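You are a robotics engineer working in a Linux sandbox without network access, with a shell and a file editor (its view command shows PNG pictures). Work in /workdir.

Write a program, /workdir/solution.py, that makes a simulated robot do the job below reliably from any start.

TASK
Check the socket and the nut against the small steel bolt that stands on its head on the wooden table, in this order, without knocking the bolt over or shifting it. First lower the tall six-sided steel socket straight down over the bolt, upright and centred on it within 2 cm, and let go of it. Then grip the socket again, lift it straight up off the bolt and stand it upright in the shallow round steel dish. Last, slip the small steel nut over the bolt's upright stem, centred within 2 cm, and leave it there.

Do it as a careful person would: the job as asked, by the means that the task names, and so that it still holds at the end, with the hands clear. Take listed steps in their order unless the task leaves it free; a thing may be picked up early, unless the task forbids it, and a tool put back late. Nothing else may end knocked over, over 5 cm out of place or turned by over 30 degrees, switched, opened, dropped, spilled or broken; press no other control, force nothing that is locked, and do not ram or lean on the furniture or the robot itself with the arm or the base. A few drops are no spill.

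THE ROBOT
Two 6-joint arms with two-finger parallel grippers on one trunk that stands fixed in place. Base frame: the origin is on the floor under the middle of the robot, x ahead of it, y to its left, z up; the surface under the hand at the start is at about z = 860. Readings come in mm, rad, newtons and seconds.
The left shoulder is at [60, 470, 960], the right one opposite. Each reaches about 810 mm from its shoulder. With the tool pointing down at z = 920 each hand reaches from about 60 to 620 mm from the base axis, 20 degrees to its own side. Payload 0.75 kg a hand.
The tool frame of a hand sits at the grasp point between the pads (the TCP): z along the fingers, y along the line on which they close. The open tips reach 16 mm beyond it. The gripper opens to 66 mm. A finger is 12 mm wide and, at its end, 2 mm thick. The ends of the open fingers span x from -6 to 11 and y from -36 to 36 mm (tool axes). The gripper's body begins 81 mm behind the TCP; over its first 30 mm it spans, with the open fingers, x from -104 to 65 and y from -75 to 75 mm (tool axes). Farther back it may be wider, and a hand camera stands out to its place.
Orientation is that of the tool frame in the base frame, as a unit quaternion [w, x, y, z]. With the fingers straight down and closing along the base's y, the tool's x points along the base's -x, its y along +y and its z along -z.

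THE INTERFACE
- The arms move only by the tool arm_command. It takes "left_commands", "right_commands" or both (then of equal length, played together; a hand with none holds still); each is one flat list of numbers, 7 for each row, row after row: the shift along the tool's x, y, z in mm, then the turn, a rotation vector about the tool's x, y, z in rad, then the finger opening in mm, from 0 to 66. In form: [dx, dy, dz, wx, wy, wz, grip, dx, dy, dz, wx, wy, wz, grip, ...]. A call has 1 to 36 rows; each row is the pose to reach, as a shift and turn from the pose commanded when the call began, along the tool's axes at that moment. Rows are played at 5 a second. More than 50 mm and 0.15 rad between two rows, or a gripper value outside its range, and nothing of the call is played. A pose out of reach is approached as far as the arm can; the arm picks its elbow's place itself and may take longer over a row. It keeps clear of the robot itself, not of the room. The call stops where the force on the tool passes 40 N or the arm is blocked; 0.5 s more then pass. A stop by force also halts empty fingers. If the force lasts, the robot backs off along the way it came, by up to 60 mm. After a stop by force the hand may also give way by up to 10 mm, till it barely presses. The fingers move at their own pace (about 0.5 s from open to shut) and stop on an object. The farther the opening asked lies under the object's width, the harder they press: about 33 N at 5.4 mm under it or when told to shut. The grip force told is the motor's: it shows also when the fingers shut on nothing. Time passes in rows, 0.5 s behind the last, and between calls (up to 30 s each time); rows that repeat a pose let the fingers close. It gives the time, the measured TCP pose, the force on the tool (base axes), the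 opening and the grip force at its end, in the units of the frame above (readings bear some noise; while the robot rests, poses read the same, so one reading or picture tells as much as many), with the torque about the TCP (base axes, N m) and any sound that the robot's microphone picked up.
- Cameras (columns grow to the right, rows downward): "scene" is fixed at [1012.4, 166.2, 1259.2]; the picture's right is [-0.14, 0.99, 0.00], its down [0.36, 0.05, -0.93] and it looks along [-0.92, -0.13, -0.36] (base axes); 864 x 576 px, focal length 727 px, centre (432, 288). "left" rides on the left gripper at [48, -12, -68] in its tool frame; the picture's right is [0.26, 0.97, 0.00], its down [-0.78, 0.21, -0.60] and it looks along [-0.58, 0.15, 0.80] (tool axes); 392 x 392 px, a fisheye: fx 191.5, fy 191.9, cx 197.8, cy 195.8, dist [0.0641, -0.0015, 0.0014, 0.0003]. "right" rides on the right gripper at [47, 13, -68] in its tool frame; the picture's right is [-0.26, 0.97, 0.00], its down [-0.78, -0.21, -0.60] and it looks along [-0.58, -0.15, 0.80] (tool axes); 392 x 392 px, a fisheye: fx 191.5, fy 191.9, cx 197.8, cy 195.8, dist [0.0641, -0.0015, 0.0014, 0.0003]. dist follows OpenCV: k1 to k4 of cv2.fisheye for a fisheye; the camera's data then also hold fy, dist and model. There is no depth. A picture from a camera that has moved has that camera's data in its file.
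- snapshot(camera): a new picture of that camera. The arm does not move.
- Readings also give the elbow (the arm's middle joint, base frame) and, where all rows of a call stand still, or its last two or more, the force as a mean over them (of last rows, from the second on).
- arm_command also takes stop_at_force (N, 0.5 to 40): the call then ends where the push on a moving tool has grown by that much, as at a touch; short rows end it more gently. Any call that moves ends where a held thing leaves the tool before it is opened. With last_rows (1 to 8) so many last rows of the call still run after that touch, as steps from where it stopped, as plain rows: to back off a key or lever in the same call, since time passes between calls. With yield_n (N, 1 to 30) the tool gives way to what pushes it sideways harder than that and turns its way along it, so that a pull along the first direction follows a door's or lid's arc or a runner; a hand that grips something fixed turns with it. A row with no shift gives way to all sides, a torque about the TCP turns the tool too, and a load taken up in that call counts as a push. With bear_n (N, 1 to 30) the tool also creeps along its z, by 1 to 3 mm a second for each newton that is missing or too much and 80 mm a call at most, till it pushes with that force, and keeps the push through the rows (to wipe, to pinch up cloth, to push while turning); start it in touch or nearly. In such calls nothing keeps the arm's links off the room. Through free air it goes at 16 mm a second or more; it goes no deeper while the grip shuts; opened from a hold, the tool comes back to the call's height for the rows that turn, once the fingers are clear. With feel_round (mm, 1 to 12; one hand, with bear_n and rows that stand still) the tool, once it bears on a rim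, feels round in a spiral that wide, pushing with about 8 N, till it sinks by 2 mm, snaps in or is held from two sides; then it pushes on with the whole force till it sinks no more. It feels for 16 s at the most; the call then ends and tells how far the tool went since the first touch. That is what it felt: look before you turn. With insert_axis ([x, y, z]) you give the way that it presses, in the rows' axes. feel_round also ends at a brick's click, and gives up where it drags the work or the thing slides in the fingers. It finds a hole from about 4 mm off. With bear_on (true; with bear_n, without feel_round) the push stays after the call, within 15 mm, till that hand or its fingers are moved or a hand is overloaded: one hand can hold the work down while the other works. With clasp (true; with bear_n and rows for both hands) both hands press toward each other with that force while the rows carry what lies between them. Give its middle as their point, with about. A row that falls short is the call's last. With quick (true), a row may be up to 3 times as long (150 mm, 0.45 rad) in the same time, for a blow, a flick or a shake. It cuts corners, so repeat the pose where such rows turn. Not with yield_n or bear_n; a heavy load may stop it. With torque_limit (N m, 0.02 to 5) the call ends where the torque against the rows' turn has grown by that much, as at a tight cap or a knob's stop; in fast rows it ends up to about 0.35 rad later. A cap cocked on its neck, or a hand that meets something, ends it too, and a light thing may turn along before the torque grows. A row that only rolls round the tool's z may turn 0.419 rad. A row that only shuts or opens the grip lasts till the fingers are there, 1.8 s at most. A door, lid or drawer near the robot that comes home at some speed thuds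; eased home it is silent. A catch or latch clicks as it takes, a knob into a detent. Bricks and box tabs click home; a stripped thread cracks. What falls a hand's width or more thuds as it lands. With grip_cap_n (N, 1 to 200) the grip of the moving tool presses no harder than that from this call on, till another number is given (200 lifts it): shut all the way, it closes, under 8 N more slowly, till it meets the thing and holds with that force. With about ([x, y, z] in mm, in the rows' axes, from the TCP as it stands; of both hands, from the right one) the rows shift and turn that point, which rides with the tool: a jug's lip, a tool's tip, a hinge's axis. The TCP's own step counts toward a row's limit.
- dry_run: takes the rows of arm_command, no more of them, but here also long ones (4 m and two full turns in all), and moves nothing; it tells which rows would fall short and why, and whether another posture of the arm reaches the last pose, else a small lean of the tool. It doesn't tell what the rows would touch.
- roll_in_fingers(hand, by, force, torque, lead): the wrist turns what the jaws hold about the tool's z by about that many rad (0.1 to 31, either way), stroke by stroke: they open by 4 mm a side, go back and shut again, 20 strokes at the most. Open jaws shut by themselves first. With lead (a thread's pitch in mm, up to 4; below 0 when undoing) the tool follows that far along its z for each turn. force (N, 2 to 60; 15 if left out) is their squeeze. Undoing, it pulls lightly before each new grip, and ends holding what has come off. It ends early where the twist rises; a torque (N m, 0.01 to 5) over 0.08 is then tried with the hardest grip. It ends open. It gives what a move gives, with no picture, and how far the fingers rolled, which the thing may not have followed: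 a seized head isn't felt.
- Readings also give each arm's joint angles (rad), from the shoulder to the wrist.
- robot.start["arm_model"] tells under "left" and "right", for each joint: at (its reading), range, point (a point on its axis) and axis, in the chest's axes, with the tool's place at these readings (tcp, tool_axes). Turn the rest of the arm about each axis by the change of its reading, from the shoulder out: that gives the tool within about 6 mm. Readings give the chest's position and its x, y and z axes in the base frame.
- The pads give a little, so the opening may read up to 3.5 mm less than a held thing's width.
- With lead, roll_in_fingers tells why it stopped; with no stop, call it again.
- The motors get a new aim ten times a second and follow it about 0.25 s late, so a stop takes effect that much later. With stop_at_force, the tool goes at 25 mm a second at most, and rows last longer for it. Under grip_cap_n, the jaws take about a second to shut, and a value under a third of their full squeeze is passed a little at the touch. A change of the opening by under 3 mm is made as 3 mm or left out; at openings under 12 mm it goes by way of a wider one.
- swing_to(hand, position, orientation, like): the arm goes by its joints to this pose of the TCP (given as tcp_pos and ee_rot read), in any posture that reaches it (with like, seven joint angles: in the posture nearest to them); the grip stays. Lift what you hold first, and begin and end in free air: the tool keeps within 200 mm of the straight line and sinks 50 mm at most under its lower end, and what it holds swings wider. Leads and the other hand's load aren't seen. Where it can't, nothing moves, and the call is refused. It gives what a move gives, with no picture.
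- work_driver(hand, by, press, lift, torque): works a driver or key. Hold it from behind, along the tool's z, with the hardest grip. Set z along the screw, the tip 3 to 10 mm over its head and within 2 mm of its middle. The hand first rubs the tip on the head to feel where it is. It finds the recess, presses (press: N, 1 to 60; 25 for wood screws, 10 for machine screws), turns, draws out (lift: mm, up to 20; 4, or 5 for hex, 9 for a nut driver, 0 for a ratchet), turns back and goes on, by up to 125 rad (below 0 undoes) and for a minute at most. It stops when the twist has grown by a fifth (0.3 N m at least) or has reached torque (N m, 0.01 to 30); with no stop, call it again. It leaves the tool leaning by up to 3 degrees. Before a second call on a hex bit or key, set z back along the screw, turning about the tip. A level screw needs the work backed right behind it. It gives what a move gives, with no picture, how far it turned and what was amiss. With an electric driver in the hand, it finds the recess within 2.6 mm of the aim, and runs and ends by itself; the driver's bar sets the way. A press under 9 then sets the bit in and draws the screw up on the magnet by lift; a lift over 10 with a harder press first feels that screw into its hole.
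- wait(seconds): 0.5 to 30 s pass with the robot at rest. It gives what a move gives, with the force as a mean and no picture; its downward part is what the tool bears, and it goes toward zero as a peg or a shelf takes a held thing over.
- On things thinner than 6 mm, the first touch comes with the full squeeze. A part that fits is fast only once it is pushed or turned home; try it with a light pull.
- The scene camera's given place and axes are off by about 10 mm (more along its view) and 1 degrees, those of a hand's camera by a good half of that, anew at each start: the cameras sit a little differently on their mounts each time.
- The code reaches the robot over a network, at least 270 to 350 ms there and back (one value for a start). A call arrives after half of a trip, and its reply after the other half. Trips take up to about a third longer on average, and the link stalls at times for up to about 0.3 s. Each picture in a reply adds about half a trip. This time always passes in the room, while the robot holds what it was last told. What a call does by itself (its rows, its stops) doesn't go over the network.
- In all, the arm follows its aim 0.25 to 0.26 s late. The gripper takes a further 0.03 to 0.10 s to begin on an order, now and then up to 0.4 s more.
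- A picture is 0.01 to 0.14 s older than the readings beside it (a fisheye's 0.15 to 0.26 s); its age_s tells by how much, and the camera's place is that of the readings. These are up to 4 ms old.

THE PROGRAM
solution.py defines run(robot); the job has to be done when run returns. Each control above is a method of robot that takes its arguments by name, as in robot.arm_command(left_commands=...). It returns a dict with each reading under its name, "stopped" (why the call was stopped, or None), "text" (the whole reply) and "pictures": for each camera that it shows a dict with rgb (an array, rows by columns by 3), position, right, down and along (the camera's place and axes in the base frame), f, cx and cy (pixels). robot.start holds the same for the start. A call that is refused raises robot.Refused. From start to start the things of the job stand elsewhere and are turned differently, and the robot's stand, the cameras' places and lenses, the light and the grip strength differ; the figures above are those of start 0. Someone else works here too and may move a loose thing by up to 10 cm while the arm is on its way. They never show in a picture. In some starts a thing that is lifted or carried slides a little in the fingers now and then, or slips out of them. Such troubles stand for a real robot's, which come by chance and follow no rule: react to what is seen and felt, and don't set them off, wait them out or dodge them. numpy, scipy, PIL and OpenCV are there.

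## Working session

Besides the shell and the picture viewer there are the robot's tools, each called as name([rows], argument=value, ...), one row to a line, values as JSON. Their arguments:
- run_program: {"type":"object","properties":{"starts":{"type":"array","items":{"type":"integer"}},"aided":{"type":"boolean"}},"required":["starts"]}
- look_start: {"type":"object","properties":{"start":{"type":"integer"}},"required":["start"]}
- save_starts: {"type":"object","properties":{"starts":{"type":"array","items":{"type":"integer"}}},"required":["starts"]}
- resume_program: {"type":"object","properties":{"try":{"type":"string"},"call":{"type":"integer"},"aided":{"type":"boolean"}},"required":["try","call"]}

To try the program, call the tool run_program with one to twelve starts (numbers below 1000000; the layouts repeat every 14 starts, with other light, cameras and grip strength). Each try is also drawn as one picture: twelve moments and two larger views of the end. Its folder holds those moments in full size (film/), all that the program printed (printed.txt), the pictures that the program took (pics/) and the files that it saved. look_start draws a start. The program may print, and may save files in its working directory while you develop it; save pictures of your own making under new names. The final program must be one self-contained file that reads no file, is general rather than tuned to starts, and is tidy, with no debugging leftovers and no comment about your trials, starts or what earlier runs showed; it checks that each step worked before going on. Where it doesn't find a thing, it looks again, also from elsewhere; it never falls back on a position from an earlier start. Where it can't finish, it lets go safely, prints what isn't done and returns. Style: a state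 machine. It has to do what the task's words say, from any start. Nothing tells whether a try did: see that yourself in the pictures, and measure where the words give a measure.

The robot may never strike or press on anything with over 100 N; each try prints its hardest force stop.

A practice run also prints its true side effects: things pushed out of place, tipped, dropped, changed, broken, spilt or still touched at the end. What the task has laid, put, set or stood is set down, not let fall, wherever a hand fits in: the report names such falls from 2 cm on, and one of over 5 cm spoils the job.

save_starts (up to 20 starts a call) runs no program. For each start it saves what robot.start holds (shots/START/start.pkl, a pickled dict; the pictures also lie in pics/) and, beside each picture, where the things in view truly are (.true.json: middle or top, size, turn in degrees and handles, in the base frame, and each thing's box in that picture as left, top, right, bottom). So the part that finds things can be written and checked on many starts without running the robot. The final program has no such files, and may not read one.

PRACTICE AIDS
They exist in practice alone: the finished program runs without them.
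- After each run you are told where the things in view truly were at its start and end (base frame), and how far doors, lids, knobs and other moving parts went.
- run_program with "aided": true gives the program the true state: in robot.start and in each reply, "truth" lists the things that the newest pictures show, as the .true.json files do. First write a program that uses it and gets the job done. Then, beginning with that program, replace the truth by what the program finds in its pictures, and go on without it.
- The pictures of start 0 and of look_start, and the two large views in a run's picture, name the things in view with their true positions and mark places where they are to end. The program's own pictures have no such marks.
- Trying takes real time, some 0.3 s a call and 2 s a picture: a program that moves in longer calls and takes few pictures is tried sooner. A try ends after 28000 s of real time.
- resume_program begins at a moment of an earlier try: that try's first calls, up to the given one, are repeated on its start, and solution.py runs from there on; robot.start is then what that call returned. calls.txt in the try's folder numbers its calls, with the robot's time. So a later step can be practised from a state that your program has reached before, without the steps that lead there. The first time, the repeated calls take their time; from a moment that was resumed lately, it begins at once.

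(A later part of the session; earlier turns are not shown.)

```bash
cd /workdir && cat src/e_hand.py
```

```text
# ---------------------------------------------------------------- looking, gripping and setting down

def slab(x, y, z):
    return lattice(np.linspace(-x[0], x[1], 2 + int(sum(x) / 20)), np.linspace(-y, y, 3 + int(y / 10)), [z])


# The undersides of the finger roots, their rail, the camera and the motor housing, in the tool's axes.
HULL = np.vstack([slab((25, 28), 50, -45), slab((20, 20), 75, -81), slab((-42, 66), 26, -64), slab((104, -50), 28, -105)])
SHOULDER, SIDEWAYS = np.array([0, 1, 0, 0, 0, 0]), np.array([1, 0, 0, 0, 1, 0])       # which joints are to move
OPEN = 50.0
EASY_BEND, LEAST_BEND = 1.05, 0.8          # of the elbow: a straighter arm is unsteady and reads false forces
ENTERED = 3.5          # how deep a thing must have sunk to count as gone in
LOOKALIKES = {BOLT: (SOCKET, NUT, DISH), NUT: (BOLT,)}
LIKELY, SURE = 0.6, 0.67          # evidence that a thing is there


def hull(opening):
    return np.vstack([HULL, slab((6, 11), opening / 2 + 3, 14), slab((14, 18), opening / 2 + 17, -20)])


def flats(pose):
    """The six azimuths at which the fingers close squarely on a six-sided thing."""
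    return heading(pose.R[:, 0]) + np.arange(6) * np.pi / 3


def route(start, goal, step):
    """Poses about `step` mm apart on the straight way from start to goal."""
    way = goal - start
    count = int((across(goal.p, start.p) + 100 * np.linalg.norm(way[3:])) / step) + 2
    return [start + way * share for share in np.linspace(0, 1, count)]


class Hand(Arm):
    """An arm with its camera, what it knows of the table, and the thing it holds."""

    def __init__(self, robot, hand, places, ground):
        super().__init__(robot, hand)
        self.side = np.sign(self.kin.shoulder[1])
        self.places, self.ground = places, ground
        self.load = self.held = self.gripped = None          # the thing, its pose in the hand now and at first
        self.held_seen = 1.0          # the share of the load's outline that the latest view showed
        self.sights = {}          # for each thing, the views in which it was last found
        self.contacts = []          # the heights at which the load met the rim of its target

    def play(self, rows):
        super().play(rows)
        if self.load and self.gap < self.load.width - 4:
            raise Slipped(f"the {self.load.name} has left the fingers")

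    # ------------------------------------------------------------ getting about

    def outward(self, place):
        return heading(place - self.kin.shoulder)

    def bends(self, pose):
        """How far the elbow and the wrist are bent at this pose of the tool; 0 where the arm cannot take it."""
        q = self.kin.solve(pose, [-self.side * self.outward(pose.p), 0.5, 1.5, 0.0, 0.9, 0.0])
        q = np.zeros(6) if q is None else 2 * q - self.survey.true_angles(q)
        return q[2], q[4] * (abs(q[3]) < 2.0 and abs(q[5]) < 2.8)

    def strain(self, poses):
        """The cost of holding the tool at these poses; endless where the elbow or the wrist would be too straight."""
        least = EASY_BEND
        for pose in poses:
            elbow, wrist = self.bends(pose)
            least = min(least, elbow, wrist + 0.55)
            if least < LEAST_BEND:
                return np.inf
        return 3 * (EASY_BEND - least)

    def within_reach(self, pose, bend=LEAST_BEND):
        """The pose, drawn toward the shoulder as far as the elbow needs."""
        inward = unit((self.kin.shoulder - pose.p) * [1, 1, 0])
        for back in range(0, 60 if self.load else 250, 5):
            if self.bends(pose + inward * back)[0] > bend:
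                return pose + inward * back
        raise OutOfReach(f"the {self.hand} hand cannot reach {pose.p.round()}")

    def viewpoint(self, place, azimuth):
        """A pose at the place, or short of it, from which to look down and ahead."""
        lean = np.interp(across(place, self.kin.shoulder), [480, 640], [0.15, 0.5])
        return self.within_reach(Pose(place, pointing(azimuth, lean)), EASY_BEND)

    def clearance(self, heights, pose, parts):
        points = pose.outer(parts)
        return points[:, 2] - self.ground.under(heights, points)

    def safe_level(self, heights, pose):
        """How low the tool may be, over this place, with the hand and its load clear of everything."""
        parts, margin = hull(self.gap), 12.0
        if self.load:
            parts, margin = np.vstack([parts, self.held.outer(ring(self.load.radius, 0.0, 8))]), self.load.margin
        return min(pose.p[2] + margin - self.clearance(heights, pose, parts).min(), TABLE_Z + 200)

    def move_over(self, goal):
        """Goes to the goal over whatever stands on the way. A load is carried no higher than it needs to be."""
        start, heights = self.tool(), self.ground.heights(self.places)
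        poses = route(start, goal, 10.0)
        levels = maximum_filter1d([self.safe_level(heights, pose) for pose in poses], 3)
        if self.load and across(goal.p, start.p) > 80:
            levels = levels.min() + np.ceil((levels - levels.min() - 2) / 8) * 8
            steps = np.flatnonzero(np.diff(levels))
            corners = [(i + (levels[i] > levels[i + 1]), levels[i + k]) for i in steps for k in (0, 1)]
            corners = [(0, levels[0]), *corners, (-1, levels[-1])]
        else:
            corners = [(i, levels.max()) for i in (0, -1) if levels.max() > poses[i].p[2]]
        note("move over", start.p, goal.p, [(int(i), round(z - 860)) for i, z in corners])
        for i, level in corners:
            corner = self.within_reach(poses[i] + UP * (level - poses[i].p[2]))
            if min(np.linalg.norm(corner.p - end.p) for end in (self.tool(), goal)) > 4:
                risen = corner.p[2] - self.tool().p[2]
                self.climb(corner)
                if self.load and risen > 10:
                    self.look_holding()
        self.travel(goal, 12.0 if self.load else 30.0)

    def climb(self, goal, pace=None):
        """Travels to the goal, and on upward while the hand hangs too far under it."""
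        for extra in (0, 3, 6, 9):
            self.travel(goal + UP * extra, pace or (12.0 if self.load else 30.0))
            note("climb", self.tool().p - goal.p)
            if self.tool().p[2] > goal.p[2] - 3.5:
                return
        raise OutOfReach(f"the {self.hand} hand does not get up to {goal.p.round()}")

    def parked(self):
        return Pose([200.0, 330 * self.side, TABLE_Z + 270], pointing(-0.8 * self.side, 0.2))

    def steps_to(self, point, place):
        """The turns of waist, shoulder and wrist that take a point of the tool to the place, and their effects."""
        J = self.kin.jacobian(self.survey.true_angles(self.q), point)[:3]
        step = np.zeros(6)
        step[[0, 1, 4]] = np.linalg.solve(J[:, [0, 1, 4]], place - self.tool().outer(point))
        return step, J * step

    def lower(self, goal, point, within):
        """Brings a point of the tool straight down to the goal. Tells how far above it the point came to rest."""
        stalls, height = 0, self.tool().outer(point)[2] - goal[2]
        for _ in range(30):
            if height < within or stalls == 3:
                break
            drop = min(6.0, max(0.7 * height, 1.5)) + 1.5 * stalls
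            self.nudge(self.steps_to(point, goal + UP * (height - drop))[0], free=stalls == 0)
            before, height = height, self.tool().outer(point)[2] - goal[2]
            stalls = stalls + 1 if height > before - 0.4 else 0
            note("lower", self.tool().outer(point) - goal, drop)
        return height

    def rise(self, by):
        """Goes straight up, the first part without stirring the elbow."""
        start = self.tool()
        self.nudge(self.steps_to(PAD, start.outer(PAD) + UP * min(by, 12.0))[0])
        if self.tool().p[2] < start.p[2] + by - 2:
            self.climb(self.within_reach(start + UP * by, LEAST_BEND - 0.1), 8.0 if self.load else 15.0)
        note("rise", by, self.tool().outer(PAD) - start.outer(PAD))

    # ------------------------------------------------------------ looking

    def look(self, resting=False):
        """Takes and locates a picture, and checks in it how the held thing sits."""
        bodies = [pose.outer(shape.body()) for shape, pose in self.places.items()]
        if self.load:
            bodies.append(self.carried().outer(self.load.body()))
        view = self.survey.add(self.snapshot(), self.q, self.gap, bodies)
        if self.load:
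            hold = Hold(self.load, view, self.tool(), self.held)
            self.held, self.held_seen = (hold.resting(), 1.0) if resting else hold.lifted(self.floor_under(self.carried().p))
            view.cover(view.free, self.carried().outer(self.load.body()), 2)
        if self.survey.anchor:
            self.ground.add(view)
        note("look", view.pose.p, view.located)
        return view

    def survey_table(self, again):
        """Looks over this arm's side of the table from above, from other places each time again."""
        views = [self.look()] if across(self.tool().p, self.parked().p) < 50 else []
        for x, y, height in ((290, 200, 230), (290, 110, 210), (310, 10, 210), (420, 30, 210), (440, 150, 210)):
            place = np.array([x + 35 * again, (y - 20 * again) * self.side, TABLE_Z + height])
            self.travel(self.viewpoint(place, self.outward(place) + (0.5 - 0.45 * again) * self.side))
            views.append(self.look())
        return views

    def confirm(self, shape, views):
        """Measures a thing anew at its known place, where the latest of the views must show it."""
        place = self.places[shape].p
        pose = measure(shape, views, place, 3.0)[0]
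        met = measure(shape, views[-1:], pose.p, 0.0)[1]
        clues = [clue for clue, spot in likely_places(shape, views[-1:], pose.p, 25.0) if across(spot, pose.p) < 6]
        note("confirm", shape.name, len(views), pose.p, pose.p - place, met, np.array(clues))
        if met + max([0.0, *clues]) / 2 < LIKELY:
            raise Lost(shape)
        self.places[shape] = pose
        return pose

    def candidates(self, form, views, middle, reach):
        """Clues and places for a thing, best first, but for the places of other things that could pass for it."""
        others = [(other, self.places[other]) for other in LOOKALIKES.get(form, ()) if other in self.places]
        return [(clue, place) for clue, place in likely_places(form, views, middle, reach)
                if all(across(place, pose.p) > other.radius + 6 for other, pose in others)]

    def spot(self, shape, views, near):
        """Searches as far about `near` as a thing may have been moved. Gives the evidence, its form and its pose."""
        found = [(0.0, shape, standing(near, 0.0))]
        for form in (shape, FALLEN) if shape is SOCKET else (shape,):
            for clue, place in self.candidates(form, views, near, 130.0)[:3] if max(found, key=first)[0] < SURE else []:
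                pose, met = measure(form, views, np.r_[place[:2], TABLE_Z if form is DISH else self.floor_under(place)], 4.5)
                found.append(((2 * met + np.clip(clue, met - 0.3, 1.0)) / 3, form, pose))
        if shape is NUT and BOLT in self.places and across(near, self.places[BOLT].p) < 30:
            pose, met = measure(SEATED, views, self.places[BOLT].p + UP * BOLT.head, 3.0)
            bare = measure(BOLT, views, self.places[BOLT].p, 3.0)[1]
            note("seated", met, bare)
            found.append(((2 * met + 1) / 3 * (met > bare), SEATED, pose))
        best = max(found, key=first)
        note("spot", best[1].name, best[2].p, best[2].p - near, np.array([f[0] for f in found[1:]]), np.array([across(f[2].p, best[2].p) for f in found[1:]]).round())
        return best

    def look_about(self, place, height):
        """Two views of a place, from either side, with the empty hand."""
        azimuth, views = self.outward(place), []
        for aside in (25.0, -25.0):
            pose = self.viewpoint(standing(place, azimuth).outer(np.array([-10.0, aside, height])), azimuth)
            lift = max(self.safe_level(self.ground.heights(self.places), pose) - pose.p[2], 0.0)
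            self.move_over(self.viewpoint(pose.p + UP * lift, azimuth))
            views.append(self.look())
        return views

    def inspect(self, shape):
        """Finds a thing near its last known place, with a second and closer look in case of doubt. Gives its form."""
        for height in (100.0, 70.0):
            near = self.places[shape].p
            self.sights[shape] = self.look_about(near, shape.height / 2 + height)
            evidence, form, pose = self.spot(shape, self.sights[shape], near)
            if evidence > LIKELY - 0.1:
                self.places[shape] = pose
            if evidence > SURE and across(pose.p, near) < 40:
                break
        if evidence < LIKELY:
            del self.places[shape]
            raise Lost(shape)
        self.ground.clear(form, pose)
        return form

    # ------------------------------------------------------------ choosing how to hold a thing

    def any_turn(self, place):
        return self.outward(place) + np.arange(-1.5, 1.6, 0.25)

    def heights_without(self, *shapes):
        """The heights of what stands on the table, but for these things and what shares its place with them."""
        spots = [self.places[shape].p for shape in shapes]
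        return self.ground.heights({shape: pose for shape, pose in self.places.items()
                                    if min(across(pose.p, spot) for spot in spots) > 8})

    def risk(self, heights, pose):
        """How much of the open hand, at this pose, comes near anything that may stand on the table."""
        points = pose.outer(hull(OPEN))
        tops = self.ground.under(heights, points) - TABLE_Z
        depth = np.clip(1.25 - (points[:, 2] - TABLE_Z) / (tops + 1), 0, 0.6)
        return depth[tops > 0].sum() + 10 * (pose.outer(HULL)[:, 2].min() < TABLE_Z + 8)

    def best_turn(self, place, held, azimuths, heights, origin=None, limit=np.inf):
        """The cost and the best of the azimuths for holding a thing at the place, coming from the tool's pose `origin`.
        The cost is `limit` where none is cheaper."""
        poses, best = [standing(place, azimuth) * held.inverse() for azimuth in azimuths], (limit, 0.0)
        costs = [self.risk(heights, pose) + 0.15 * wrap(heading(pose.R[:, 1]) - np.pi / 2 - self.outward(place)) ** 2
                 for pose in poses]
        for cost, azimuth, pose in sorted(zip(costs, azimuths, poses), key=first):
            if cost < best[0]:
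                way = route(origin, pose, 50.0)[1:-1] if origin else []
                best = min(best, (cost + self.strain([pose, pose + UP * 50] + [step + UP * 20 for step in way]), azimuth))
        return best

    def plan_grasp(self, shape, target, turns):
        """The cost, azimuth and lean at which a thing is best taken, to go on the target at one of the turns."""
        pose, best = self.places[shape], (np.inf, 0.0, 0.0)
        here, there = self.heights_without(shape), self.heights_without(shape, target)
        for lean, azimuth in product(np.arange(0.2, 1.05, 0.05), flats(pose)):
            held = shape.grasp(lean)
            cost = max(lean, 3 * lean - 1.2) + self.best_turn(pose.p, held, [azimuth], here, limit=best[0])[0]
            if cost < best[0]:
                origin = standing(pose.p, azimuth) * held.inverse()
                cost += self.best_turn(self.places[target].p, held, turns, there, origin, best[0])[0]
                best = min(best, (cost, azimuth, lean))
        note("plan", shape.name, best, wrap(best[1] - self.outward(pose.p)), self.hand)
        return best

    # ------------------------------------------------------------ handling

    def pick(self, shape, azimuth, lean):
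        """Grips a thing where it stands, looking at it again on the way down."""
        def goal():
            return standing(self.places[shape].p, azimuth) * shape.grasp(lean).inverse()
        self.grip = OPEN
        self.move_over(goal() + UP * (shape.height - shape.grip_height + 30))
        views = list(self.sights[shape])
        for looks in range(3):
            views.append(self.look())
            twist = wrap(flats(self.confirm(shape, views))[0] - azimuth, np.pi / 3)
            if looks and abs(twist) < 0.06:
                break
            azimuth += twist
            self.travel(goal() + UP * 12, 8.0)
        self.lower(goal().outer(PAD), PAD, 1.0)
        self.confirm(shape, views + [self.look()])
        note("at grasp", goal().inner(self.tool().p), self.tool().p - goal().p)
        self.set_fingers(*shape.width + np.array([14.0, 8.0, 3.0, -2.0, -6.5, -6.5]))
        if not -2.1 < self.gap - shape.width < 0.9:
            raise Trouble(f"the fingers shut to {self.gap} mm and not on the {shape.name}")
        tool, pose = self.tool(), self.places.pop(shape)
        tilt = turn([0.0, np.pi - np.arctan2(-tool.R[2, 0], -tool.R[2, 2]), 0.0]).T
        middle = tool.inner(pose.p + UP * shape.grip_height) * [1, 0, 1]
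        self.load, self.held = shape, Pose(middle - tilt[:, 2] * shape.grip_height, tilt)
        self.look(resting=True)
        self.gripped, self.contacts = self.held, []
        note("gripped", self.gap, self.held - shape.grasp(lean))

    def carried(self):
        return self.tool() * self.held

    def holding_at(self, foot, azimuth):
        return standing(foot, azimuth) * self.held.inverse()

    def look_holding(self):
        """Takes a picture, and objects if the load has slid too far to go on with it."""
        view, moved = self.look(), self.held - self.gripped
        if np.linalg.norm(moved[:3]) > self.load.leeway or np.linalg.norm(moved[3:]) > 0.15:
            raise Trouble(f"the {self.load.name} has slid in the fingers")
        if self.held_seen < 0.55:
            raise Trouble(f"it cannot be seen how the {self.load.name} sits in the fingers")
        return view

    def lift_clear(self):
        """Raises the load straight up till it is clear of whatever stands under it."""
        foot = self.carried().p
        under = [pose.p[2] + shape.height for shape, pose in self.places.items() if across(pose.p, foot) < shape.radius + 15]
        by = max(under + [TABLE_Z]) + self.load.margin - foot[2]
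        if by > 2:
            self.rise(by)

    def bring_to(self, shape, turns):
        """Carries the load to just over a thing, and measures that from beside it on the way.
        Gives the azimuth, one of the turns, and the views."""
        place, over = self.places[shape].p, UP * (shape.height + self.load.margin)
        here, distance, views = self.tool(), across(self.carried().p, place), []
        cost, azimuth = self.best_turn(place, self.held, turns, self.heights_without(shape), here)
        if cost == np.inf:
            raise OutOfReach(f"the {self.hand} hand cannot take the {self.load.name} to the {shape.name}")
        if distance > shape.radius + 95:
            short = here + (self.holding_at(place, azimuth) - here) * (1 - (shape.radius + 65) / distance)
            level = self.safe_level(self.ground.heights(self.places), short)
            self.move_over(self.within_reach(short + UP * (level - short.p[2])))
            self.look_holding()
        side = np.copysign(1.3, standing(place, azimuth).inner(self.carried().p)[1])
        for offset in ((0.2, side, 0), (0.2, -side, 0), (0.9, -0.4 * side, 0))[:3 if self.load is NUT else 1]:
            foot = standing(place + over, azimuth).outer(self.load.width * np.array(offset))
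            self.move_over(self.within_reach(self.holding_at(foot, azimuth)))
            views.append(self.look_holding())
        views = views if self.load is NUT else self.sights[shape] + views
        self.confirm(shape, views)
        return azimuth, views

    def settle(self, entry, aside, within):
        """Brings the load's foot to hover just over the entry, a little aside of it."""
        foot = self.held.p
        for delays in range(16):
            step, effects = self.steps_to(foot, entry + aside)
            height, off = self.tool().outer(foot)[2] - entry[2], effects[:2] * SIDEWAYS
            if height < 1.0:
                self.nudge(self.steps_to(foot, entry + UP * (2.5 + delays / 2))[0] * SHOULDER)
            elif height > 6.0 or np.linalg.norm(off.sum(1)) > within * (1 + delays / 5):
                sinking = self.steps_to(foot, entry + UP * 3)[0] * SHOULDER * (height > 6.0)
                self.nudge(step * (np.linalg.norm(off, axis=0) > within / 2) + sinking)
            else:
                return
        raise Trouble(f"the {self.hand} hand does not settle")

    def dip(self, entry):
        """Lets the load sink by the shoulder alone, so that no other joint stirs, for as long as it gains depth.
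        Tells how far over the entry it stopped."""
        foot, height, stalls = self.held.p, 1.0, 0
        while stalls < 4 and height > -ENTERED:
            self.nudge(self.steps_to(foot, entry + UP * (min(height, 0) - 2.3 - stalls))[0] * SHOULDER, free=False)
            before, height = height, self.tool().outer(foot)[2] - entry[2]
            stalls += 4 if -1.3 < height < 0.6 else (height > before - 0.5) * (1 if height > 0 else 2)
            note("dip", (self.carried().inner(entry) * -1), np.degrees(wrap(flats(self.carried())[0] - flats(self.places[BOLT])[0], np.pi / 3)))
        return height

    def gauge(self, error):
        """Puts right the held pose by the error that touch has shown in its height. The camera is sure of
        the direction in which the load lies, so the error is one of distance."""
        ray = self.survey.camera(self.q).p - self.carried().p
        if 0.3 < abs(error) < 1.5:
            shift = self.tool().R.T @ ray * -error / ray[2]
            self.held, self.gripped = self.held + shift, self.gripped + shift
            note("gauge", error, shift)

    def thread(self, entry, within, tries):
        """Dips the load at the entry, each time a little to another side where it meets the rim. Tells if it went in."""
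        for _ in range(tries):
            count = len(self.contacts)
            self.settle(entry, within * np.sqrt(count % 8) * np.array([np.cos(2.4 * count), np.sin(2.4 * count), 0.0]), within)
            self.contacts.append(self.dip(entry))
            if self.contacts[-1] <= -ENTERED:
                return True
            if count == 1 and self.load is NUT:
                self.gauge(min(self.contacts) + 0.15)
        return False

    def release(self):
        shape = self.load
        self.places[shape] = self.carried()
        self.load = None
        self.set_fingers(*shape.width + np.array([-3.0, 0.0, 3.0, 6.5, 12.0, 20.0, 20.0]))
        self.rise(50)

    def floor_under(self, place):
        in_dish = DISH in self.places and across(place, self.places[DISH].p) < DISH.radius
        return TABLE_Z + DISH.floor * in_dish

    def put_aside(self):
        """Sets the load down: where it is if it stands already or is around the bolt, else on an open patch nearby."""
        self.look()
        self.gripped, foot = self.held, self.carried().p
        floor = self.floor_under(foot)
        if self.load is SOCKET and BOLT in self.places and across(foot, self.places[BOLT].p) < 6 and foot[2] < floor + 25:
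            foot = np.r_[self.places[BOLT].p[:2], floor + self.lower(self.places[BOLT].p, self.held.p, 1.0)]
        if foot[2] > floor + 2.5:
            self.lift_clear()
            spot, azimuth = self.open_spot()
            self.move_over(self.holding_at(spot + UP * self.load.margin, azimuth))
            self.lower(spot, self.held.p, 0.5)
        self.release()

    def open_spot(self):
        """A place with room for the load and the hand, a little nearer to the shoulder, and the azimuth to hold it at."""
        heights, load, best = self.ground.heights(self.places), self.carried(), (np.inf, None, None)
        near = load.p + 40 * unit((self.kin.shoulder - load.p) * [1, 1, 0])
        for rank, spot in enumerate(self.ground.open_spots(heights, near)[:150]):
            if rank / 60 < best[0]:
                azimuths = [heading(load.R[:, 0]), *self.any_turn(spot)]
                cost, azimuth = self.best_turn(spot, self.held, azimuths, heights, self.tool(), best[0])
                best = min(best, (cost + rank / 60, spot, azimuth), key=first)
        if best[0] == np.inf:
            raise OutOfReach(f"the {self.hand} hand finds no place for the {self.load.name}")
        return best[1:]

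    def back_off(self):
        """Opens the empty fingers and takes them straight up, clear of the things of the job."""
        self.set_fingers(OPEN, OPEN)
        if self.tool().p[2] < TABLE_Z + 95:
            self.rise(TABLE_Z + 105 - self.tool().p[2])
```

```bash
cd /workdir && cat src/f_job.py
```

```text
# ---------------------------------------------------------------- the job

class Step:
    """Puts a thing on a target, to rest at `level`. At the height `entry` the two must line up within `fit`,
    and where the fit is close, with their six sides parallel."""

    def __init__(self, words, thing, target, level, entry=None, fit=None):
        self.words, self.thing, self.target, self.level, self.entry, self.fit = words, thing, target, level, entry, fit
        self.close = fit is not None and fit < 0.5


STEPS = [Step("lower the socket over the bolt", SOCKET, BOLT, 0.0, BOLT.head, 0.7),
         Step("stand the socket in the dish", SOCKET, DISH, DISH.floor),
         Step("slip the nut over the bolt", NUT, BOLT, BOLT.head, BOLT.height, 0.25)]
THINGS = (DISH, SOCKET, NUT, BOLT)
MOST_TROUBLES, MOST_SURVEYS = 30, 4


class Job:
    """The state machine. Each state does its part, checks it and returns the next state;
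    a Trouble raised in any of them leads to `recover`."""

    def __init__(self, robot):
        self.places, self.guesses, self.to_do = {}, {}, list(STEPS)
        self.ground = Ground()
        self.hands = [Hand(robot, hand, self.places, self.ground) for hand in ("right", "left")]
        self.hand = self.unable = self.azimuth = self.views = None
        self.surveys = self.troubles = self.misses = 0

    @property
    def step(self):
        return self.to_do[0]

    def use(self, hand):
        """Makes this the working hand, with the other one out of the way."""
        if self.hand not in (None, hand):
            self.hand.move_over(self.hand.parked())
        self.hand = hand
        return hand

    def turns(self, hand):
        """The azimuths at which the thing may go on its target."""
        target = self.places[self.step.target]
        return flats(target) if self.step.close else hand.any_turn(target.p)

    def plan(self, hand):
        return hand.plan_grasp(self.step.thing, self.step.target, self.turns(hand))

    def best_hand(self):
        """The hand that does the step most easily; the working one where there is little to choose."""
        ends = np.array([self.places[self.step.thing].p, self.places[self.step.target].p])
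        return min(self.hands, key=lambda hand: min(self.plan(hand)[0], 9) + across(ends, hand.kin.shoulder).max() / 500
                   - 0.3 * (hand is self.hand) + 3 * (hand is self.unable))

    def begin(self):
        for hand in self.hands:
            hand.travel(hand.parked())
        return self.survey

    def survey(self):
        """Looks over the whole table, and lists where each missing thing may be."""
        if self.surveys == MOST_SURVEYS:
            return self.finish
        views = {}
        for hand in self.hands:
            self.use(hand)
            if self.surveys:
                hand.move_over(hand.parked())
            views[hand] = hand.survey_table(self.surveys % 3)
        if not self.surveys:
            self.hand.survey.join(self.hands[0].survey)
            for hand in self.hands:
                for view in views[hand]:
                    self.ground.add(view)
        for shape in [shape for shape in THINGS if shape not in self.places]:
            forms = (shape, FALLEN) if shape is SOCKET and self.surveys else (shape,)
            found = sorted((guess for hand in self.hands for form in forms for guess in
                            hand.candidates(form, views[hand], np.array([450.0, 60 * hand.side]), 290.0)), key=first)
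            best = found[-1][1]
            self.guesses[shape] = [best] + [place for _, place in found if across(place, best) > 60][-1:]
            note("guesses", shape.name, np.array(self.guesses[shape])[:, :2].round().tolist(), np.array([f[0] for f in found[:-5:-1]]))
            self.next_guess(shape)
        self.surveys += 1
        return self.find

    def next_guess(self, shape):
        if shape not in self.places and self.guesses[shape]:
            self.places[shape] = standing(self.guesses[shape].pop(0), 0.0)
        return shape in self.places

    def find(self):
        """Chooses the hand for the step, and has it look closely at the target and the thing."""
        thing, target = self.step.thing, self.step.target
        if not (self.next_guess(thing) and self.next_guess(target)):
            return self.survey
        hand = self.use(self.best_hand())
        if across(self.places[thing].p, self.places[target].p) > 30:
            hand.inspect(target)
            self.guesses[target] = []
        form = hand.inspect(thing)
        self.guesses[thing] = []
        return {SEATED: self.verify, FALLEN: self.finish}.get(form, self.take)

    def take(self):
        hand, step = self.hand, self.step
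        if self.best_hand() is not hand:
            self.use(self.best_hand())
            return self.find
        cost, azimuth, lean = self.plan(hand)
        if cost == np.inf:
            raise OutOfReach(f"the {hand.hand} hand cannot take the {step.thing.name} to the {step.target.name}")
        hand.pick(step.thing, azimuth, lean)
        hand.lift_clear()
        hand.look_holding()
        return self.bring

    def bring(self):
        self.azimuth, self.views = self.hand.bring_to(self.step.target, self.turns(self.hand))
        return self.line_up

    def line_up(self):
        """Centres the thing over the target, and gets it past the place where the two must fit."""
        hand, step = self.hand, self.step
        target = self.places[step.target]
        if step.close:
            twist = np.radians((0, 2, -2)[self.misses % 3])
            self.azimuth += wrap(flats(target)[0] - self.azimuth, np.pi / 3) + twist
        over = step.target.height + step.thing.margin
        for height in (over,) if step.close else (over, step.level + 13):
            hand.travel(hand.holding_at(target.p + UP * height, self.azimuth), 6.0)
            hand.look_holding()
            target = hand.confirm(step.target, self.views)
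        if step.entry is None or hand.thread(target.p + UP * step.entry, step.fit, 6 if step.close else 3):
            return self.set_down
        self.misses += 1
        hand.lift_clear()
        if self.misses % 3 == 0:
            raise Trouble(f"the {step.thing.name} does not go over the {step.target.name}")
        return self.bring

    def set_down(self):
        hand, step = self.hand, self.step
        if hand.lower(self.places[step.target].p + UP * step.level, hand.held.p, 0.8) > 3:
            hand.look()
            if hand.lower(self.places[step.target].p + UP * step.level, hand.held.p, 0.8) > 3:
                raise Trouble(f"the {step.thing.name} does not come to rest on the {step.target.name}")
        hand.release()
        return self.verify

    def verify(self):
        """Checks in new pictures that the thing stands upright where it belongs."""
        hand, step = self.hand, self.step
        form = hand.inspect(step.thing)
        off = across(self.places[step.thing].p, self.places[step.target].p)
        if form is not (SEATED if step.thing is NUT else step.thing) or off > (35 if step.target is DISH else 8):
            raise Trouble(f"the {form.name} is {off:.0f} mm off the {step.target.name}")
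        print(f"Done: {step.words} ({off:.1f} mm off centre).")
        self.to_do.pop(0)
        self.unable, self.misses = None, 0
        return self.find if self.to_do else self.finish

    def recover(self):
        """Frees the hand, so that the step can begin again."""
        hand = self.hand
        if hand.load:
            hand.put_aside()
        hand.back_off()
        if self.troubles >= MOST_TROUBLES:
            return self.finish
        return self.find if self.guesses else self.survey

    def finish(self):
        hand = self.hand
        if hand.load:
            hand.lower(np.r_[hand.carried().p[:2], TABLE_Z], hand.held.p, 0.5)
            hand.release()
        hand.back_off()
        hand.move_over(hand.parked())

    def after(self, trouble):
        """The state that follows a trouble."""
        print(f"Trouble: {trouble}.")
        self.hand = hand = self.hand or self.hands[0]
        note("TROUBLE", trouble, hand.tool().p)
        self.troubles += 1
        if isinstance(trouble, Slipped) and hand.load:
            self.places[hand.load] = standing(np.r_[hand.carried().p[:2], TABLE_Z], 0.0)
            hand.load = None
        if isinstance(trouble, OutOfReach):
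            self.unable = hand
        if self.troubles > MOST_TROUBLES + 3:
            return None
        return self.recover if self.troubles <= MOST_TROUBLES + 1 else self.finish

    def run(self):
        state = self.begin
        while state:
            note_state(self, state)
            try:
                state = state()
            except Trouble as trouble:
                state = self.after(trouble)
        for step in self.to_do:
            print(f"Not done: {step.words}.")


def run(robot):
    Job(robot).run()
```

```bash
cd /workdir && cat src/c_things.py src/d_arm.py src/z_dev.py src/rec.py
```

```text
# ---------------------------------------------------------------- the things of the job

PAD = np.array([4.3, 0.0, 11.0])          # the point between the pads that is put on a thing's axis
TOE = np.array([9.9, 0.0, 16.0])          # the lowest corner of a leaning fingertip


def ring(radius, z, count):
    angles = np.arange(count + 1) * 2 * np.pi / count
    return np.column_stack([radius * np.cos(angles), radius * np.sin(angles), np.full(count + 1, z)])


def hexagon(across_flats, z):
    return ring(across_flats / np.sqrt(3), z, 6)[:, [1, 0, 2]][::-1]


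def circle(radius, z, count):
    return pieces(ring(radius / np.cos(np.pi / count) ** (2 / 3), z, count), 1, 0.0)


def facing(ends, eye):
    """How far the upright side under each piece is turned toward the eye."""
    middle = ends.mean(1)
    return (unit(middle * [1, 1, 0]) * unit(eye - middle)).sum(1)


def rim_score(views, plane, rim, sigma, dark=False):
    """How clearly a level rim (in pieces), or a dark patch within it, shows about each point of a level grid of 1 mm."""
    total, middles = np.zeros((2,) + plane.shape[:2], np.float32), rim.mean(1)
    for view in views:
        where = view.project(plane + UP * middles[0, 2])
        seen = cv2.erode(sample(view.free, where, cv2.INTER_NEAREST), None).astype(np.float32)
        slope = np.gradient(blur(sample(view.grey, where, cv2.INTER_CUBIC), sigma))
        for middle, (x, y) in zip(middles, normals(rim[..., :2]).astype(np.float32)):
            out, along = x * slope[0] + y * slope[1], x * slope[1] - y * slope[0]
            edge = np.sqrt(abs(out)) * (np.sign(out) if dark else 1) - np.sqrt(abs(along))
            shift = np.float32([[1, 0, -middle[1]], [0, 1, -middle[0]]])
            total += [cv2.warpAffine(part, shift, seen.shape[::-1]) for part in (seen * edge, seen)]
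    return total[0] / (total[1] + 1.5 * len(rim))


def glint_score(views, plane, heights):
    """How much more contrast than bare wood shows at these heights over each point of a level grid of 1 mm."""
    total, seen = 0.0, 0.0
    for view in views:
        grey = view.image.mean(2)
        grey = np.log(grey + np.median(grey[view.free > 0]))
        contrast = np.sqrt(blur(abs(grey - blur(grey, 2.5)), 0.8))
        contrast /= np.percentile(contrast[view.free > 0], 30)
        for z in heights:
            where = view.project(plane[::2, ::2] + UP * z)
            free = sample(view.free, where, cv2.INTER_NEAREST)
            total, seen = total + free * (sample(contrast, where) - 1), seen + free
    return cv2.resize((total / (seen + len(heights))).astype(np.float32), plane.shape[1::-1])


def apart(score, radius):
    """The score less the highest one found `radius` away: high where a thing stands by itself."""
    return score - cv2.dilate(score, cv2.circle(np.zeros((2 * radius + 1,) * 2, np.uint8), (radius, radius), radius, 1))


class Shape:
    """A thing in its own frame: the origin is the middle of its foot and z points up.
    edges(eye) gives the pieces of its outline, which of them border on a dark hole and which are in sight.
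    clue(views, plane) scores each point of a level grid of 1 mm: about 1 where the thing stands in plain sight."""

    turns = np.radians(np.arange(0.0, 60.0, 5.0))
    twists = [0.0]          # further turns from which its outline is fitted, where the best one is hard to tell
    slack = 1.0          # how loosely the edges in a picture may follow the outline

    def __init__(self, name, width, height):
        self.name, self.width, self.height = name, width, height
        self.radius = width / np.sqrt(3)

    def body(self):
        return np.vstack([ring(self.radius + 1, z, 12) for z in (0.0, self.height)])


class Prism(Shape):
    """A six-sided piece of steel with a dark hole in its top and a dark bore in its foot."""

    def __init__(self, name, width, height, bore, grip_height, leeway):
        super().__init__(name, width, height)
        self.hole, self.bore, self.grip_height = 0.45 * width, bore, grip_height
        self.leeway = leeway          # how far it may slide in the fingers before it is taken anew
        self.margin = 8 + height / 10          # room kept under it when carried

    def grasp(self, lean):
        """Its pose in the tool's axes when it is gripped across two flats at this lean."""
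        R = pointing(0.0, lean)
        return Pose(np.r_[-(R @ PAD)[:2], self.grip_height - (R @ TOE)[2]], R).inverse()

    def clue(self, views, plane):
        return (rim_score(views, plane, circle(0.525 * self.width, self.height, 16), 0.95)
                + rim_score(views, plane, circle(0.525 * self.hole, self.height, 16), 0.8, dark=True)) / 0.3

    def edges(self, eye, turned=0.05):
        holes = [pieces(hexagon(self.hole, self.height)[::-1], 1, 0.15), pieces(hexagon(self.bore, 0.0), 1, 0.15)]
        top, foot = pieces(hexagon(self.width, self.height), 2), pieces(hexagon(self.width, 0.0), 2)
        corners = np.stack([hexagon(self.width, z)[:6] for z in (0.0, self.height)], 1)
        upright = pieces(corners, int(self.height / 20) + 1, 0.2).reshape(-1, 2, 3)
        above, below = unit(eye - UP * self.height)[2] > 0.2, unit(eye)[2] < -0.2
        in_sight = np.r_[[above] * 6, [below] * 6, above | (facing(top, eye) > 0), below | (facing(foot, eye) > 0.25),
                         facing(upright, eye) > turned]
        ends = np.concatenate([*holes, top, foot, upright])
        return ends, np.arange(len(ends)) < 12, in_sight


class Fallen(Shape):
    """A prism on its side. Here the origin is under its middle, and x runs from its foot to its top."""

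    turns = np.radians(np.arange(0.0, 360.0, 2.0))

    def __init__(self, prism):
        super().__init__("fallen " + prism.name, prism.width, prism.width)
        self.prism = prism
        self.inside = Pose([-prism.height / 2, 0.0, prism.width / 2], turn([0.0, np.pi / 2, 0.0]) @ turn(UP * np.pi / 6))

    def clue(self, views, plane):
        x, y, z = self.prism.height / 2, self.width / 2, self.width / 2 + self.radius / 2
        ridge = pieces([[-x, 0, z + self.radius / 2], [x, 0, z + self.radius / 2]], 5, 0.0)
        border = pieces([[x, y, z], [-x, y, z], [-x, -y, z], [x, -y, z], [x, y, z]], 3, 0.0)
        score = np.max([sum(rim_score(views, plane, rim @ turn(UP * yaw).T, 1.3) for rim in (ridge, border, border))
                        for yaw in self.turns[:90:4]], 0)
        return apart(score, 50) / 0.28

    def edges(self, eye):
        ends, rising, in_sight = self.prism.edges(self.inside.inner(eye), -0.35)
        ends = self.inside.outer(ends)
        return ends, rising, in_sight & (ends[..., 2].max(1) > 1)


class Bolt(Shape):
    """Stands on its head. Its flat tip and the head's bevel make true edges; the shiny sides do not."""

    head, tip = 6.5, 7.8
    twists = np.radians([0, 10, -10, 20, -20])

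    def clue(self, views, plane):
        return apart(glint_score(views, plane, np.arange(4.0, self.height, 6.0)), 20) / 2.2

    def past_stem(self, ends, eye):
        """Which pieces the stem does not hide from the eye."""
        middle = ends.mean(1)
        ray = eye - middle
        nearest = -(middle * ray)[:, :2].sum(1) / (ray[:, :2] ** 2).sum(1)
        nearest = np.clip(nearest, 0, (self.height - middle[:, 2]) / ray[:, 2])
        return np.linalg.norm((middle + ray * nearest[:, None])[:, :2], axis=1) > self.tip / 2 + 1

    def edges(self, eye):
        corners = np.stack([hexagon(self.width - 2.9, self.head), hexagon(self.width, self.head - 1.3)])
        head = np.concatenate([*pieces(corners, 2, 0.08), *pieces(corners[:, :6].swapaxes(0, 1), 1, 0.1)])
        turned = facing(head, eye) > np.repeat([-1.0, 0.1], [12, 18])
        ends = np.concatenate([circle(self.tip / 2, self.height, 10), head])
        return ends, np.zeros(len(ends), bool), np.r_[[True] * 10, self.past_stem(head, eye) & turned]


class Seated(Shape):
    """The nut on the bolt's head, partly hidden by the stem."""

    def edges(self, eye):
        ends, rising, in_sight = NUT.edges(eye)
        in_sight &= ~rising & BOLT.past_stem(ends + UP * BOLT.head, eye + UP * BOLT.head)
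        ends = np.concatenate([ends[in_sight], circle(BOLT.tip / 2, BOLT.height - BOLT.head, 6)])
        return ends, np.zeros(len(ends), bool), np.ones(len(ends), bool)


class Dish(Shape):
    turns, slack, floor = [0.0], 2.2, 4.0

    def __init__(self, name, width, height):
        super().__init__(name, width, height)
        self.radius = width / 2

    def clue(self, views, plane):
        return rim_score(views, plane, circle(self.radius, self.height, 32), 1.6) / 0.12

    def edges(self, eye):
        return circle(self.radius, self.height, 36), np.zeros(36, bool), np.ones(36, bool)


SOCKET = Prism("socket", 27.0, 64.0, 21.0, 12.0, 18.0)
NUT = Prism("nut", 19.0, 9.5, 8.5, 1.8, 0.6)
BOLT = Bolt("bolt", 16.0, 31.6)
DISH = Dish("dish", 109.0, 26.0)
SEATED = Seated("nut on the bolt", NUT.width, NUT.height)
FALLEN = Fallen(SOCKET)


def likely_places(shape, views, middle, reach):
    """Scores and places, best first, where the shape may stand within `reach` of the middle."""
    steps = np.arange(-reach - shape.radius, reach + shape.radius)
    plane = (np.r_[middle[:2], TABLE_Z] + lattice(steps, steps, [0.0])).reshape(len(steps), -1, 3)
    score = shape.clue(views, plane)
    peaks = np.argwhere(score == cv2.dilate(score, np.ones((21, 21), np.uint8)))
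    best = tuple(peaks[np.argsort(-score[tuple(peaks.T)])[:8]].T)
    return list(zip(score[best], plane[best]))


def outline_in(view, shape, pose):
    ends, rising, in_sight = shape.edges(pose.inner(view.pose.p))
    ends = view.project(pose.outer(ends))
    return view.image, ends, rising, in_sight & view.shows(ends).all(1)


def best_place(shape, views, near, radius, step):
    """The place and turn, on a grid about `near`, at which the shape's outline meets the most edges."""
    shifts = lattice(*[np.arange(-radius, radius + 0.01, step)] * 2, [0.0])
    turns = shape.turns[::3] if step > 0.5 else shape.turns
    score = np.zeros((len(turns), len(shifts)))
    for view in views:
        for row, yaw in enumerate(turns):
            pose = standing(near, yaw)
            ends, rising, in_sight = shape.edges(pose.inner(view.pose.p))
            ends = pose.outer(ends[in_sight])
            middle = view.project(ends.mean(1) + shifts[:, None])
            half = np.diff(view.project(ends), axis=1) / 2 * [[-1], [1]]
            strength = edge_score(view.image, middle[:, :, None] + half, rising[in_sight])
            seen = sample(view.free, middle, cv2.INTER_NEAREST)
            score[row] += (np.where(seen, np.sqrt(np.clip(strength, 0, 16)), 1.0) - 1.0).sum(1)
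    row, column = np.unravel_index(score.argmax(), score.shape)
    return near + shifts[column], turns[row]


def measure(shape, views, near, radius):
    """The pose of the shape standing within `radius` of `near`, and the share of its outline that is seen."""
    if radius > 2:
        near, _ = best_place(shape, views, near, radius, max(0.75, shape.width / 50))
    near, yaw = best_place(shape, views, near, 1.5, 0.25)

    def outline(x):
        return [outline_in(view, shape, standing([x[0], x[1], near[2]], x[2])) for view in views]
    fits = [fit_outline(outline, [near[0], near[1], yaw + twist], [1.0, 1.0, 0.15], (1.5, 1.5, 1.0, 1.0), shape.slack)
            for twist in shape.twists]
    x = max(fits, key=lambda fit: fit[1])[0]
    return standing([x[0], x[1], near[2]], x[2]), fits[0][1]


class Hold:
    """A thing between the fingers, seen in one view. Poses are in the tool's axes; x is a change of the pose `held`."""

    def __init__(self, shape, view, tool, held):
        self.shape, self.view, self.tool, self.held = shape, view, tool, held
        self.pivot = Pose(held.inner(PAD) * UP, np.eye(3))

    def pose(self, x):
        return self.held * (self.pivot + x) * self.pivot.inverse()

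    def outline(self, x, shifts=np.zeros(3)):
        pose = self.pose(x)
        ends, _, in_sight = self.shape.edges((self.tool * pose).inner(self.view.pose.p))
        ends = pose.outer(ends) + shifts @ self.held.R.T
        between_pads = abs(ends[..., 1]).max(-1) < self.view.gap / 2 - 0.3
        ends = self.view.project(self.tool.outer(ends))
        return [(self.view.image, ends, False, in_sight & (between_pads | self.view.shows(ends).all(-1)))]

    def fit(self, guess, spread):
        return fit_outline(self.outline, guess, spread, (2.0, 1.5, 1.0))

    def resting(self):
        """Its pose just after the grip, which can only have shifted it over the table."""
        return self.pose(self.fit(np.zeros(6), [0.5, 0.5, 0.02, 0.002, 0.003, 0.03])[0])

    def best_near(self, x, depth):
        """The score and the change, near x and up to `depth` higher, that suit the picture best."""
        shifts = lattice(np.linspace(-0.1, 0.1, 13) * self.shape.height, [0.0], np.linspace(0, depth, 8))
        image, ends, _, in_sight = self.outline(x, shifts[:, None, None])[0]
        score = (in_sight * (np.sqrt(np.clip(edge_score(image, ends, False), 0, 16)) - 1.5)).sum(1)
        return score.max(), x + np.r_[shifts[score.argmax()], 0, 0, 0]

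    def slides(self):
        """For each stretch of the way down between the pads, the likeliest slide and swing."""
        size = self.shape.height
        for drop in np.arange(-0.9, 0.05, 0.1) * size:
            found = [self.best_near(np.array([0, 0, drop, 0, swing, 0]), 0.09 * size) for swing in np.arange(-0.3, 0.31, 0.05)]
            yield max(found, key=first)[1]

    def landed(self, floor):
        """The change by which it would have come to stand on the floor."""
        pose = self.tool * self.held
        drop = floor - pose.p[2] + self.pivot.p[2] * (1 - pose.R[2, 2])
        return self.best_near(np.array([0, 0, drop - 1, 0, -np.arcsin(pose.R[2, 0]), 0]), 2.0)[1]

    def lifted(self, floor):
        """Its pose now, the same `held` if it has not moved, and the share of its outline that is seen there."""
        x, met = self.fit(np.zeros(6), [0.05, 0.2, 0.5, 0.003, 0.02, 0.01])
        note("held", self.shape.name, x, met)
        if met < 0.72:
            fits = [(met + 0.12, x, met)]
            for bonus, guess in [(0.15, self.landed(floor))] + [(0.0, guess) for guess in self.slides()]:
                x, met = self.fit(guess, [1.0, 0.5, 1.0, 0.02, 0.05, 0.03])
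                if -0.9 * self.shape.height < x[2] and (self.tool * self.pose(x)).p[2] > floor - 3:
                    fits.append((met + bonus - abs(x[4]) / 2, x, met))
                    note("held", self.shape.name, x, met, bonus)
            _, x, met = max(fits, key=first)
        return self.pose(x) if abs(x[[0, 2]]).max() > 0.8 or abs(x[4]) > 0.04 else self.held, met


# ---------------------------------------------------------------- moving one arm

class Trouble(Exception):
    """A step did not work."""


class Slipped(Trouble):
    """The held thing has left the fingers."""


class Lost(Trouble):
    """A thing is not seen where it should be."""

    def __init__(self, shape):
        super().__init__(f"the {shape.name} is not seen where it was expected")
        self.shape = shape


class OutOfReach(Trouble):
    """This arm cannot do it."""


class Arm:
    """Moves one hand to true poses over the table.

    Friction makes each joint rest up to `play` short of its aim, about a mean `lag`.
    Both are tracked from the readings and put onto the aims beforehand."""

    PLAY = np.array([2.3, 19.0, 7.0, 1.5, 1.8, 2.3]) / 1000
    LAG = np.array([0.0, -11.0, 2.0, 0.0, -3.0, 0.0]) / 1000
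    NOISE = np.array([2.5, 4.0, 5.0, 3.0, 4.0, 3.0]) / 1000          # of the motors' aims, anew at each move

    def __init__(self, robot, hand):
        self.robot, self.hand = robot, hand
        self.kin = Kinematics(robot.start, hand)
        self.survey = Survey(self.kin, robot.start["pictures"][hand])
        self.read(robot.start)
        self.aim, self.grip = self.q.copy(), 66.0
        self.friction = np.column_stack([self.LAG, self.PLAY])
        self.doubt = np.array([np.diag([0.003, play / 4]) ** 2 for play in self.PLAY])

    def read(self, reply):
        w, x, y, z = reply[self.hand + "_ee_rot"]
        tool = Pose(reply[self.hand + "_tcp_pos"], Rotation.from_quat([x, y, z, w]).as_matrix())
        self.q = self.kin.fuse(self.kin.base * tool, np.array(reply[self.hand + "_joint angles"])[JOINTS], 0.0008)
        self.gap = reply[self.hand + "_finger_gap"]

    def tool(self):
        return self.survey.tool(self.q)

    def angles_for(self, goal, near=None):
        return self.kin.solve(goal, self.q if near is None else near, self.survey.tool)

    def play(self, rows):
        try:
            reply = self.robot.arm_command(**{self.hand + "_commands": [float(v) for v in rows]})
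        except self.robot.Refused as refusal:
            raise OutOfReach(f"a move of the {self.hand} arm was refused: {refusal}")
        self.read(reply)
        if reply["stopped"]:
            self.aim = self.q.copy()
            kind = Slipped if "left the tool" in reply["stopped"] else Trouble
            raise kind(f"the {self.hand} arm {reply['stopped']}")

    def send(self, aims):
        """Plays rows that take the motors' aims through these joint angles."""
        start = self.kin.pose(self.aim).inverse()
        rows = []
        for aim in aims:
            step = start * self.kin.pose(aim)
            rows += [*step.p, *turn_vector(step.R), self.grip]
        self.play(rows)
        self.aim = aims[-1]

    def follow(self, path, rest=True, free=True):
        """Takes the joints along the path. In free air it learns their friction from where they end."""
        lag, play = self.friction.T
        before, aims = self.q, []
        for last, q in zip([before] + path, path):
            side = np.clip((q - last) / (0.08 * play), -1, 1)
            aims.append(q + lag + side * play)
        push = aims[-1]
        self.send(aims + [push] * 2 + [path[-1] + lag] * rest)
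        moved = self.q - before
        self.doubt[:, 0, 0] += 0.0004 ** 2 + (0.005 * np.linalg.norm(moved)) ** 2
        for j in np.flatnonzero(free & (abs(side) == 1)):
            row = np.array([1.0, side[j]])
            surprise = push[j] - self.q[j] - row @ self.friction[j]
            if surprise * side[j] > 0 or abs(moved[j]) > 0.15 * play[j]:
                gain = self.doubt[j] @ row / (row @ self.doubt[j] @ row + self.NOISE[j] ** 2)
                self.friction[j] += gain * surprise
                self.doubt[j] -= np.outer(gain, row @ self.doubt[j])
        self.friction[:, 1] = np.clip(self.friction[:, 1], self.PLAY / 3, self.PLAY * 2)

    def travel(self, goal, pace=30.0):
        """Goes to the goal in a straight line, `pace` mm a row, easing in and out."""
        start = self.tool()
        way = goal - start
        count = int(1.5 * max(np.linalg.norm(way[:3]) / pace, np.linalg.norm(way[3:]) / 0.1)) + 1
        path, q = [], self.q
        for share in np.arange(1, count + 1) / count:
            q = self.angles_for(start + way * share * share * (3 - 2 * share), q)
            if q is None:
                raise OutOfReach(f"the {self.hand} hand cannot reach {goal.p.round()}")
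            path.append(q)
        for first in range(0, count, 32):
            self.follow(path[first:first + 32])

    def nudge(self, step, free=True):
        """Turns some joints a little, while friction holds the others."""
        self.follow([self.q + step * min(1.0, 0.03 / (abs(step).max() + 1e-9))], False, free)

    def set_fingers(self, *openings):
        """Takes the fingers through these openings with the arm at rest."""
        self.grip = openings[-1]
        self.play([v for opening in openings for v in (0, 0, 0, 0, 0, 0, opening)])

    def snapshot(self):
        return self.robot.snapshot(camera=self.hand)["pictures"][self.hand]


def run(robot):
    robot = Recorder(robot)
    try: Job(robot).run()
    finally: robot.save()


class Recorder:
    def __init__(s, robot):
        s.r, s.start, s.Refused, s.tag = robot, robot.start, robot.Refused, None
        s.log = [dict(name='start', args={}, rep=robot.start, tag=None)]
        s.known = {}; s.see(robot.start)
    def see(s, rep):
        for t in rep.get('truth', []): s.known[t['name']] = t
    def __getattr__(s, name):
        def call(**kw):
            rep = getattr(s.r, name)(**kw); s.log.append(dict(name=name, args=kw, rep=rep, tag=s.tag)); s.see(rep); return rep
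        return call
    def save(s):
        import pickle
        pickle.dump(s.log, open('log.pkl', 'wb'))
np.set_printoptions(precision=2, suppress=True, linewidth=200)
def note(*a):
    def f(v):
        try: return np.round(np.array(v)*([1,1,1,1000,1000,1000] if np.shape(v)==(6,) else 1),2) if isinstance(v,(np.ndarray,float,tuple)) else v
        except Exception: return v
    print(*map(f,a),file=NOTES,flush=True)
NOTES=open('notes.txt','w')
NAMES={SOCKET:'deep plug socket',NUT:'nut',BOLT:'bolt',DISH:'parts dish'}
def note_state(job,state):
    r=job.hands[0].robot; r.tag=state.__name__
    note('==',state.__name__,len(r.log),job.hand and job.hand.hand,[(k[:4],[int(c) for c in t['centre']],t['tilt']) for k,t in r.known.items() if k in NAMES.values()])
```

```bash
cd /workdir && cat t_map.py; sed -n '/^class Ground/,$p' src/b_survey.py
```

```text
"""python t_map.py run:call ... -> height maps of the working hand at that call"""
from replay import *
from multiprocessing import Pool
def one(a):
    d,k=a.split(':'); d='/workdir/runs/'+d; G=program(d+'/solution.py' if 'own' in sys.argv else '/workdir/solution.py'); G['print']=lambda *a,**k:0
    r=Replay(d); r.log=r.log[:int(k)]; os.chdir('/tmp'); job=G['Job'](G['Recorder'](r))
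    try: job.run()
    except End: pass
    h=job.hand; H=h.ground.heights(job.places)[5:65,10:90]
    im=cv2.resize(cv2.applyColorMap((H*1.27).astype(np.uint8),cv2.COLORMAP_TURBO),None,fx=6,fy=6,interpolation=cv2.INTER_NEAREST)
    px=lambda p:(int((p[1]+405)*.6),int((p[0]-145)*.6))
    for n,t in h.robot.known.items():
        if 'size' in t and 'cap' not in n and t['size'][2]>8: cv2.circle(im,px(t['centre']),int(t['size'][0]*.3),(255,255,255),1); cv2.putText(im,'%d'%t['size'][2],px(t['centre']),0,.35,(255,255,255))
    for p in h.tool().outer(G['hull'](h.gap)): cv2.circle(im,px(p),1,(0,0,0),-1)
    cv2.putText(im,a+' '+h.hand,(3,12),0,.45,(255,255,255)); return im
if __name__=='__main__':
    with Pool(2) as p: ims=p.map(one,[a for a in sys.argv[1:] if ':' in a])
    os.chdir('/workdir'); grid(ims,3,'pics/a.png')
class Ground:
    """How high the clutter on the table may stand: space is empty where the table was seen through it.
    A view shows the table where its grain is that of another view."""

    CORNER, FINE, CELL = np.array([100.0, -500.0]), 1.25, 10.0
    SIZE = (700, 1000)

    def __init__(self):
        xs, ys = [start + np.arange(0.0, size, self.FINE) for start, size in zip(self.CORNER, self.SIZE)]
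        self.table = lattice(xs, ys, [TABLE_Z]).reshape(len(xs), len(ys), 3)
        levels = TABLE_Z + np.arange(0.0, 200.0, self.CELL)
        self.points = lattice(xs[::8], ys[::8], levels).reshape(-1, len(levels), 3)
        self.empty = np.zeros(self.points.shape[:2], bool)
        self.patterns = {}          # for each camera: where it was, the grain that it saw and the grain's power

    def add(self, view):
        earlier, where = self.patterns.setdefault(view.lens, []), view.project(self.table)
        wood = sample(view.wood, where, cv2.INTER_NEAREST)
        pattern, bare = grain(sample(view.grey, where), wood, 1.0), np.zeros_like(wood)
        power = blur(pattern ** 2, 5) + 0.15
        for eye, other, other_power in earlier:
            if np.linalg.norm(eye - view.pose.p) > 35:
                alike = (blur(pattern * other, 5) > 0.5 * np.sqrt(power * other_power)).astype(np.uint8)
                alike = cv2.morphologyEx(alike, cv2.MORPH_OPEN, np.ones((13, 13), np.uint8))
                self.carve(eye, alike)
                bare |= alike
        self.carve(view.pose.p, bare)
        earlier.append((view.pose.p, pattern, power))
        del earlier[6:-3]

    def carve(self, eye, bare):
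        rays = self.points - eye
        spots = eye[:2] + rays[..., :2] * (TABLE_Z - eye[2]) / np.minimum(rays[..., 2:], -1e-3)
        self.empty |= sample(bare, (spots - self.CORNER)[..., ::-1] / self.FINE, cv2.INTER_NEAREST) > 0

    def clear(self, shape, pose):
        """Notes that nothing but this thing of the job stands there."""
        self.empty[across(self.points[:, 0], pose.p) < shape.radius + 25] = True

    def heights(self, places):
        """The height of each cell, a cell wider than seen, with these things of the job at their places."""
        heights = np.cumprod(~self.empty, axis=1).sum(1) * self.CELL
        cells = self.points[:, 0]
        if self.empty[:, 0].any():
            edge = np.percentile(cells[self.empty[:, 0], 0], 1)
            heights[cells[:, 0] < edge + self.CELL] = 0.0
        for shape, pose in places.items():
            near = across(cells, pose.p) < shape.radius + self.CELL
            heights[near] = np.maximum(heights[near], pose.p[2] - TABLE_Z + shape.height)
        return cv2.dilate(heights.reshape(int(self.SIZE[0] / self.CELL), -1), np.ones((3, 3), np.uint8))

    def open_spots(self, heights, near):
        """Places on the table with room around them, the nearest first."""
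        table = self.empty[:, 0].reshape(heights.shape) & (heights == 0)
        room = cv2.distanceTransform(table.astype(np.uint8), cv2.DIST_L2, 5)[::2, ::2].ravel() * self.CELL
        spots = self.points[:, 0].reshape(*heights.shape, 3)[::2, ::2].reshape(-1, 3)
        return spots[np.argsort(across(spots, near) + 10 * np.maximum(40 - room, 0))]

    def under(self, heights, points):
        """The level of whatever stands under each point."""
        cell = np.round((points[..., :2] - self.CORNER) / self.CELL).astype(int)
        cell = np.clip(cell, 0, np.array(heights.shape) - 1)
        return TABLE_Z + heights[cell[..., 0], cell[..., 1]]
```

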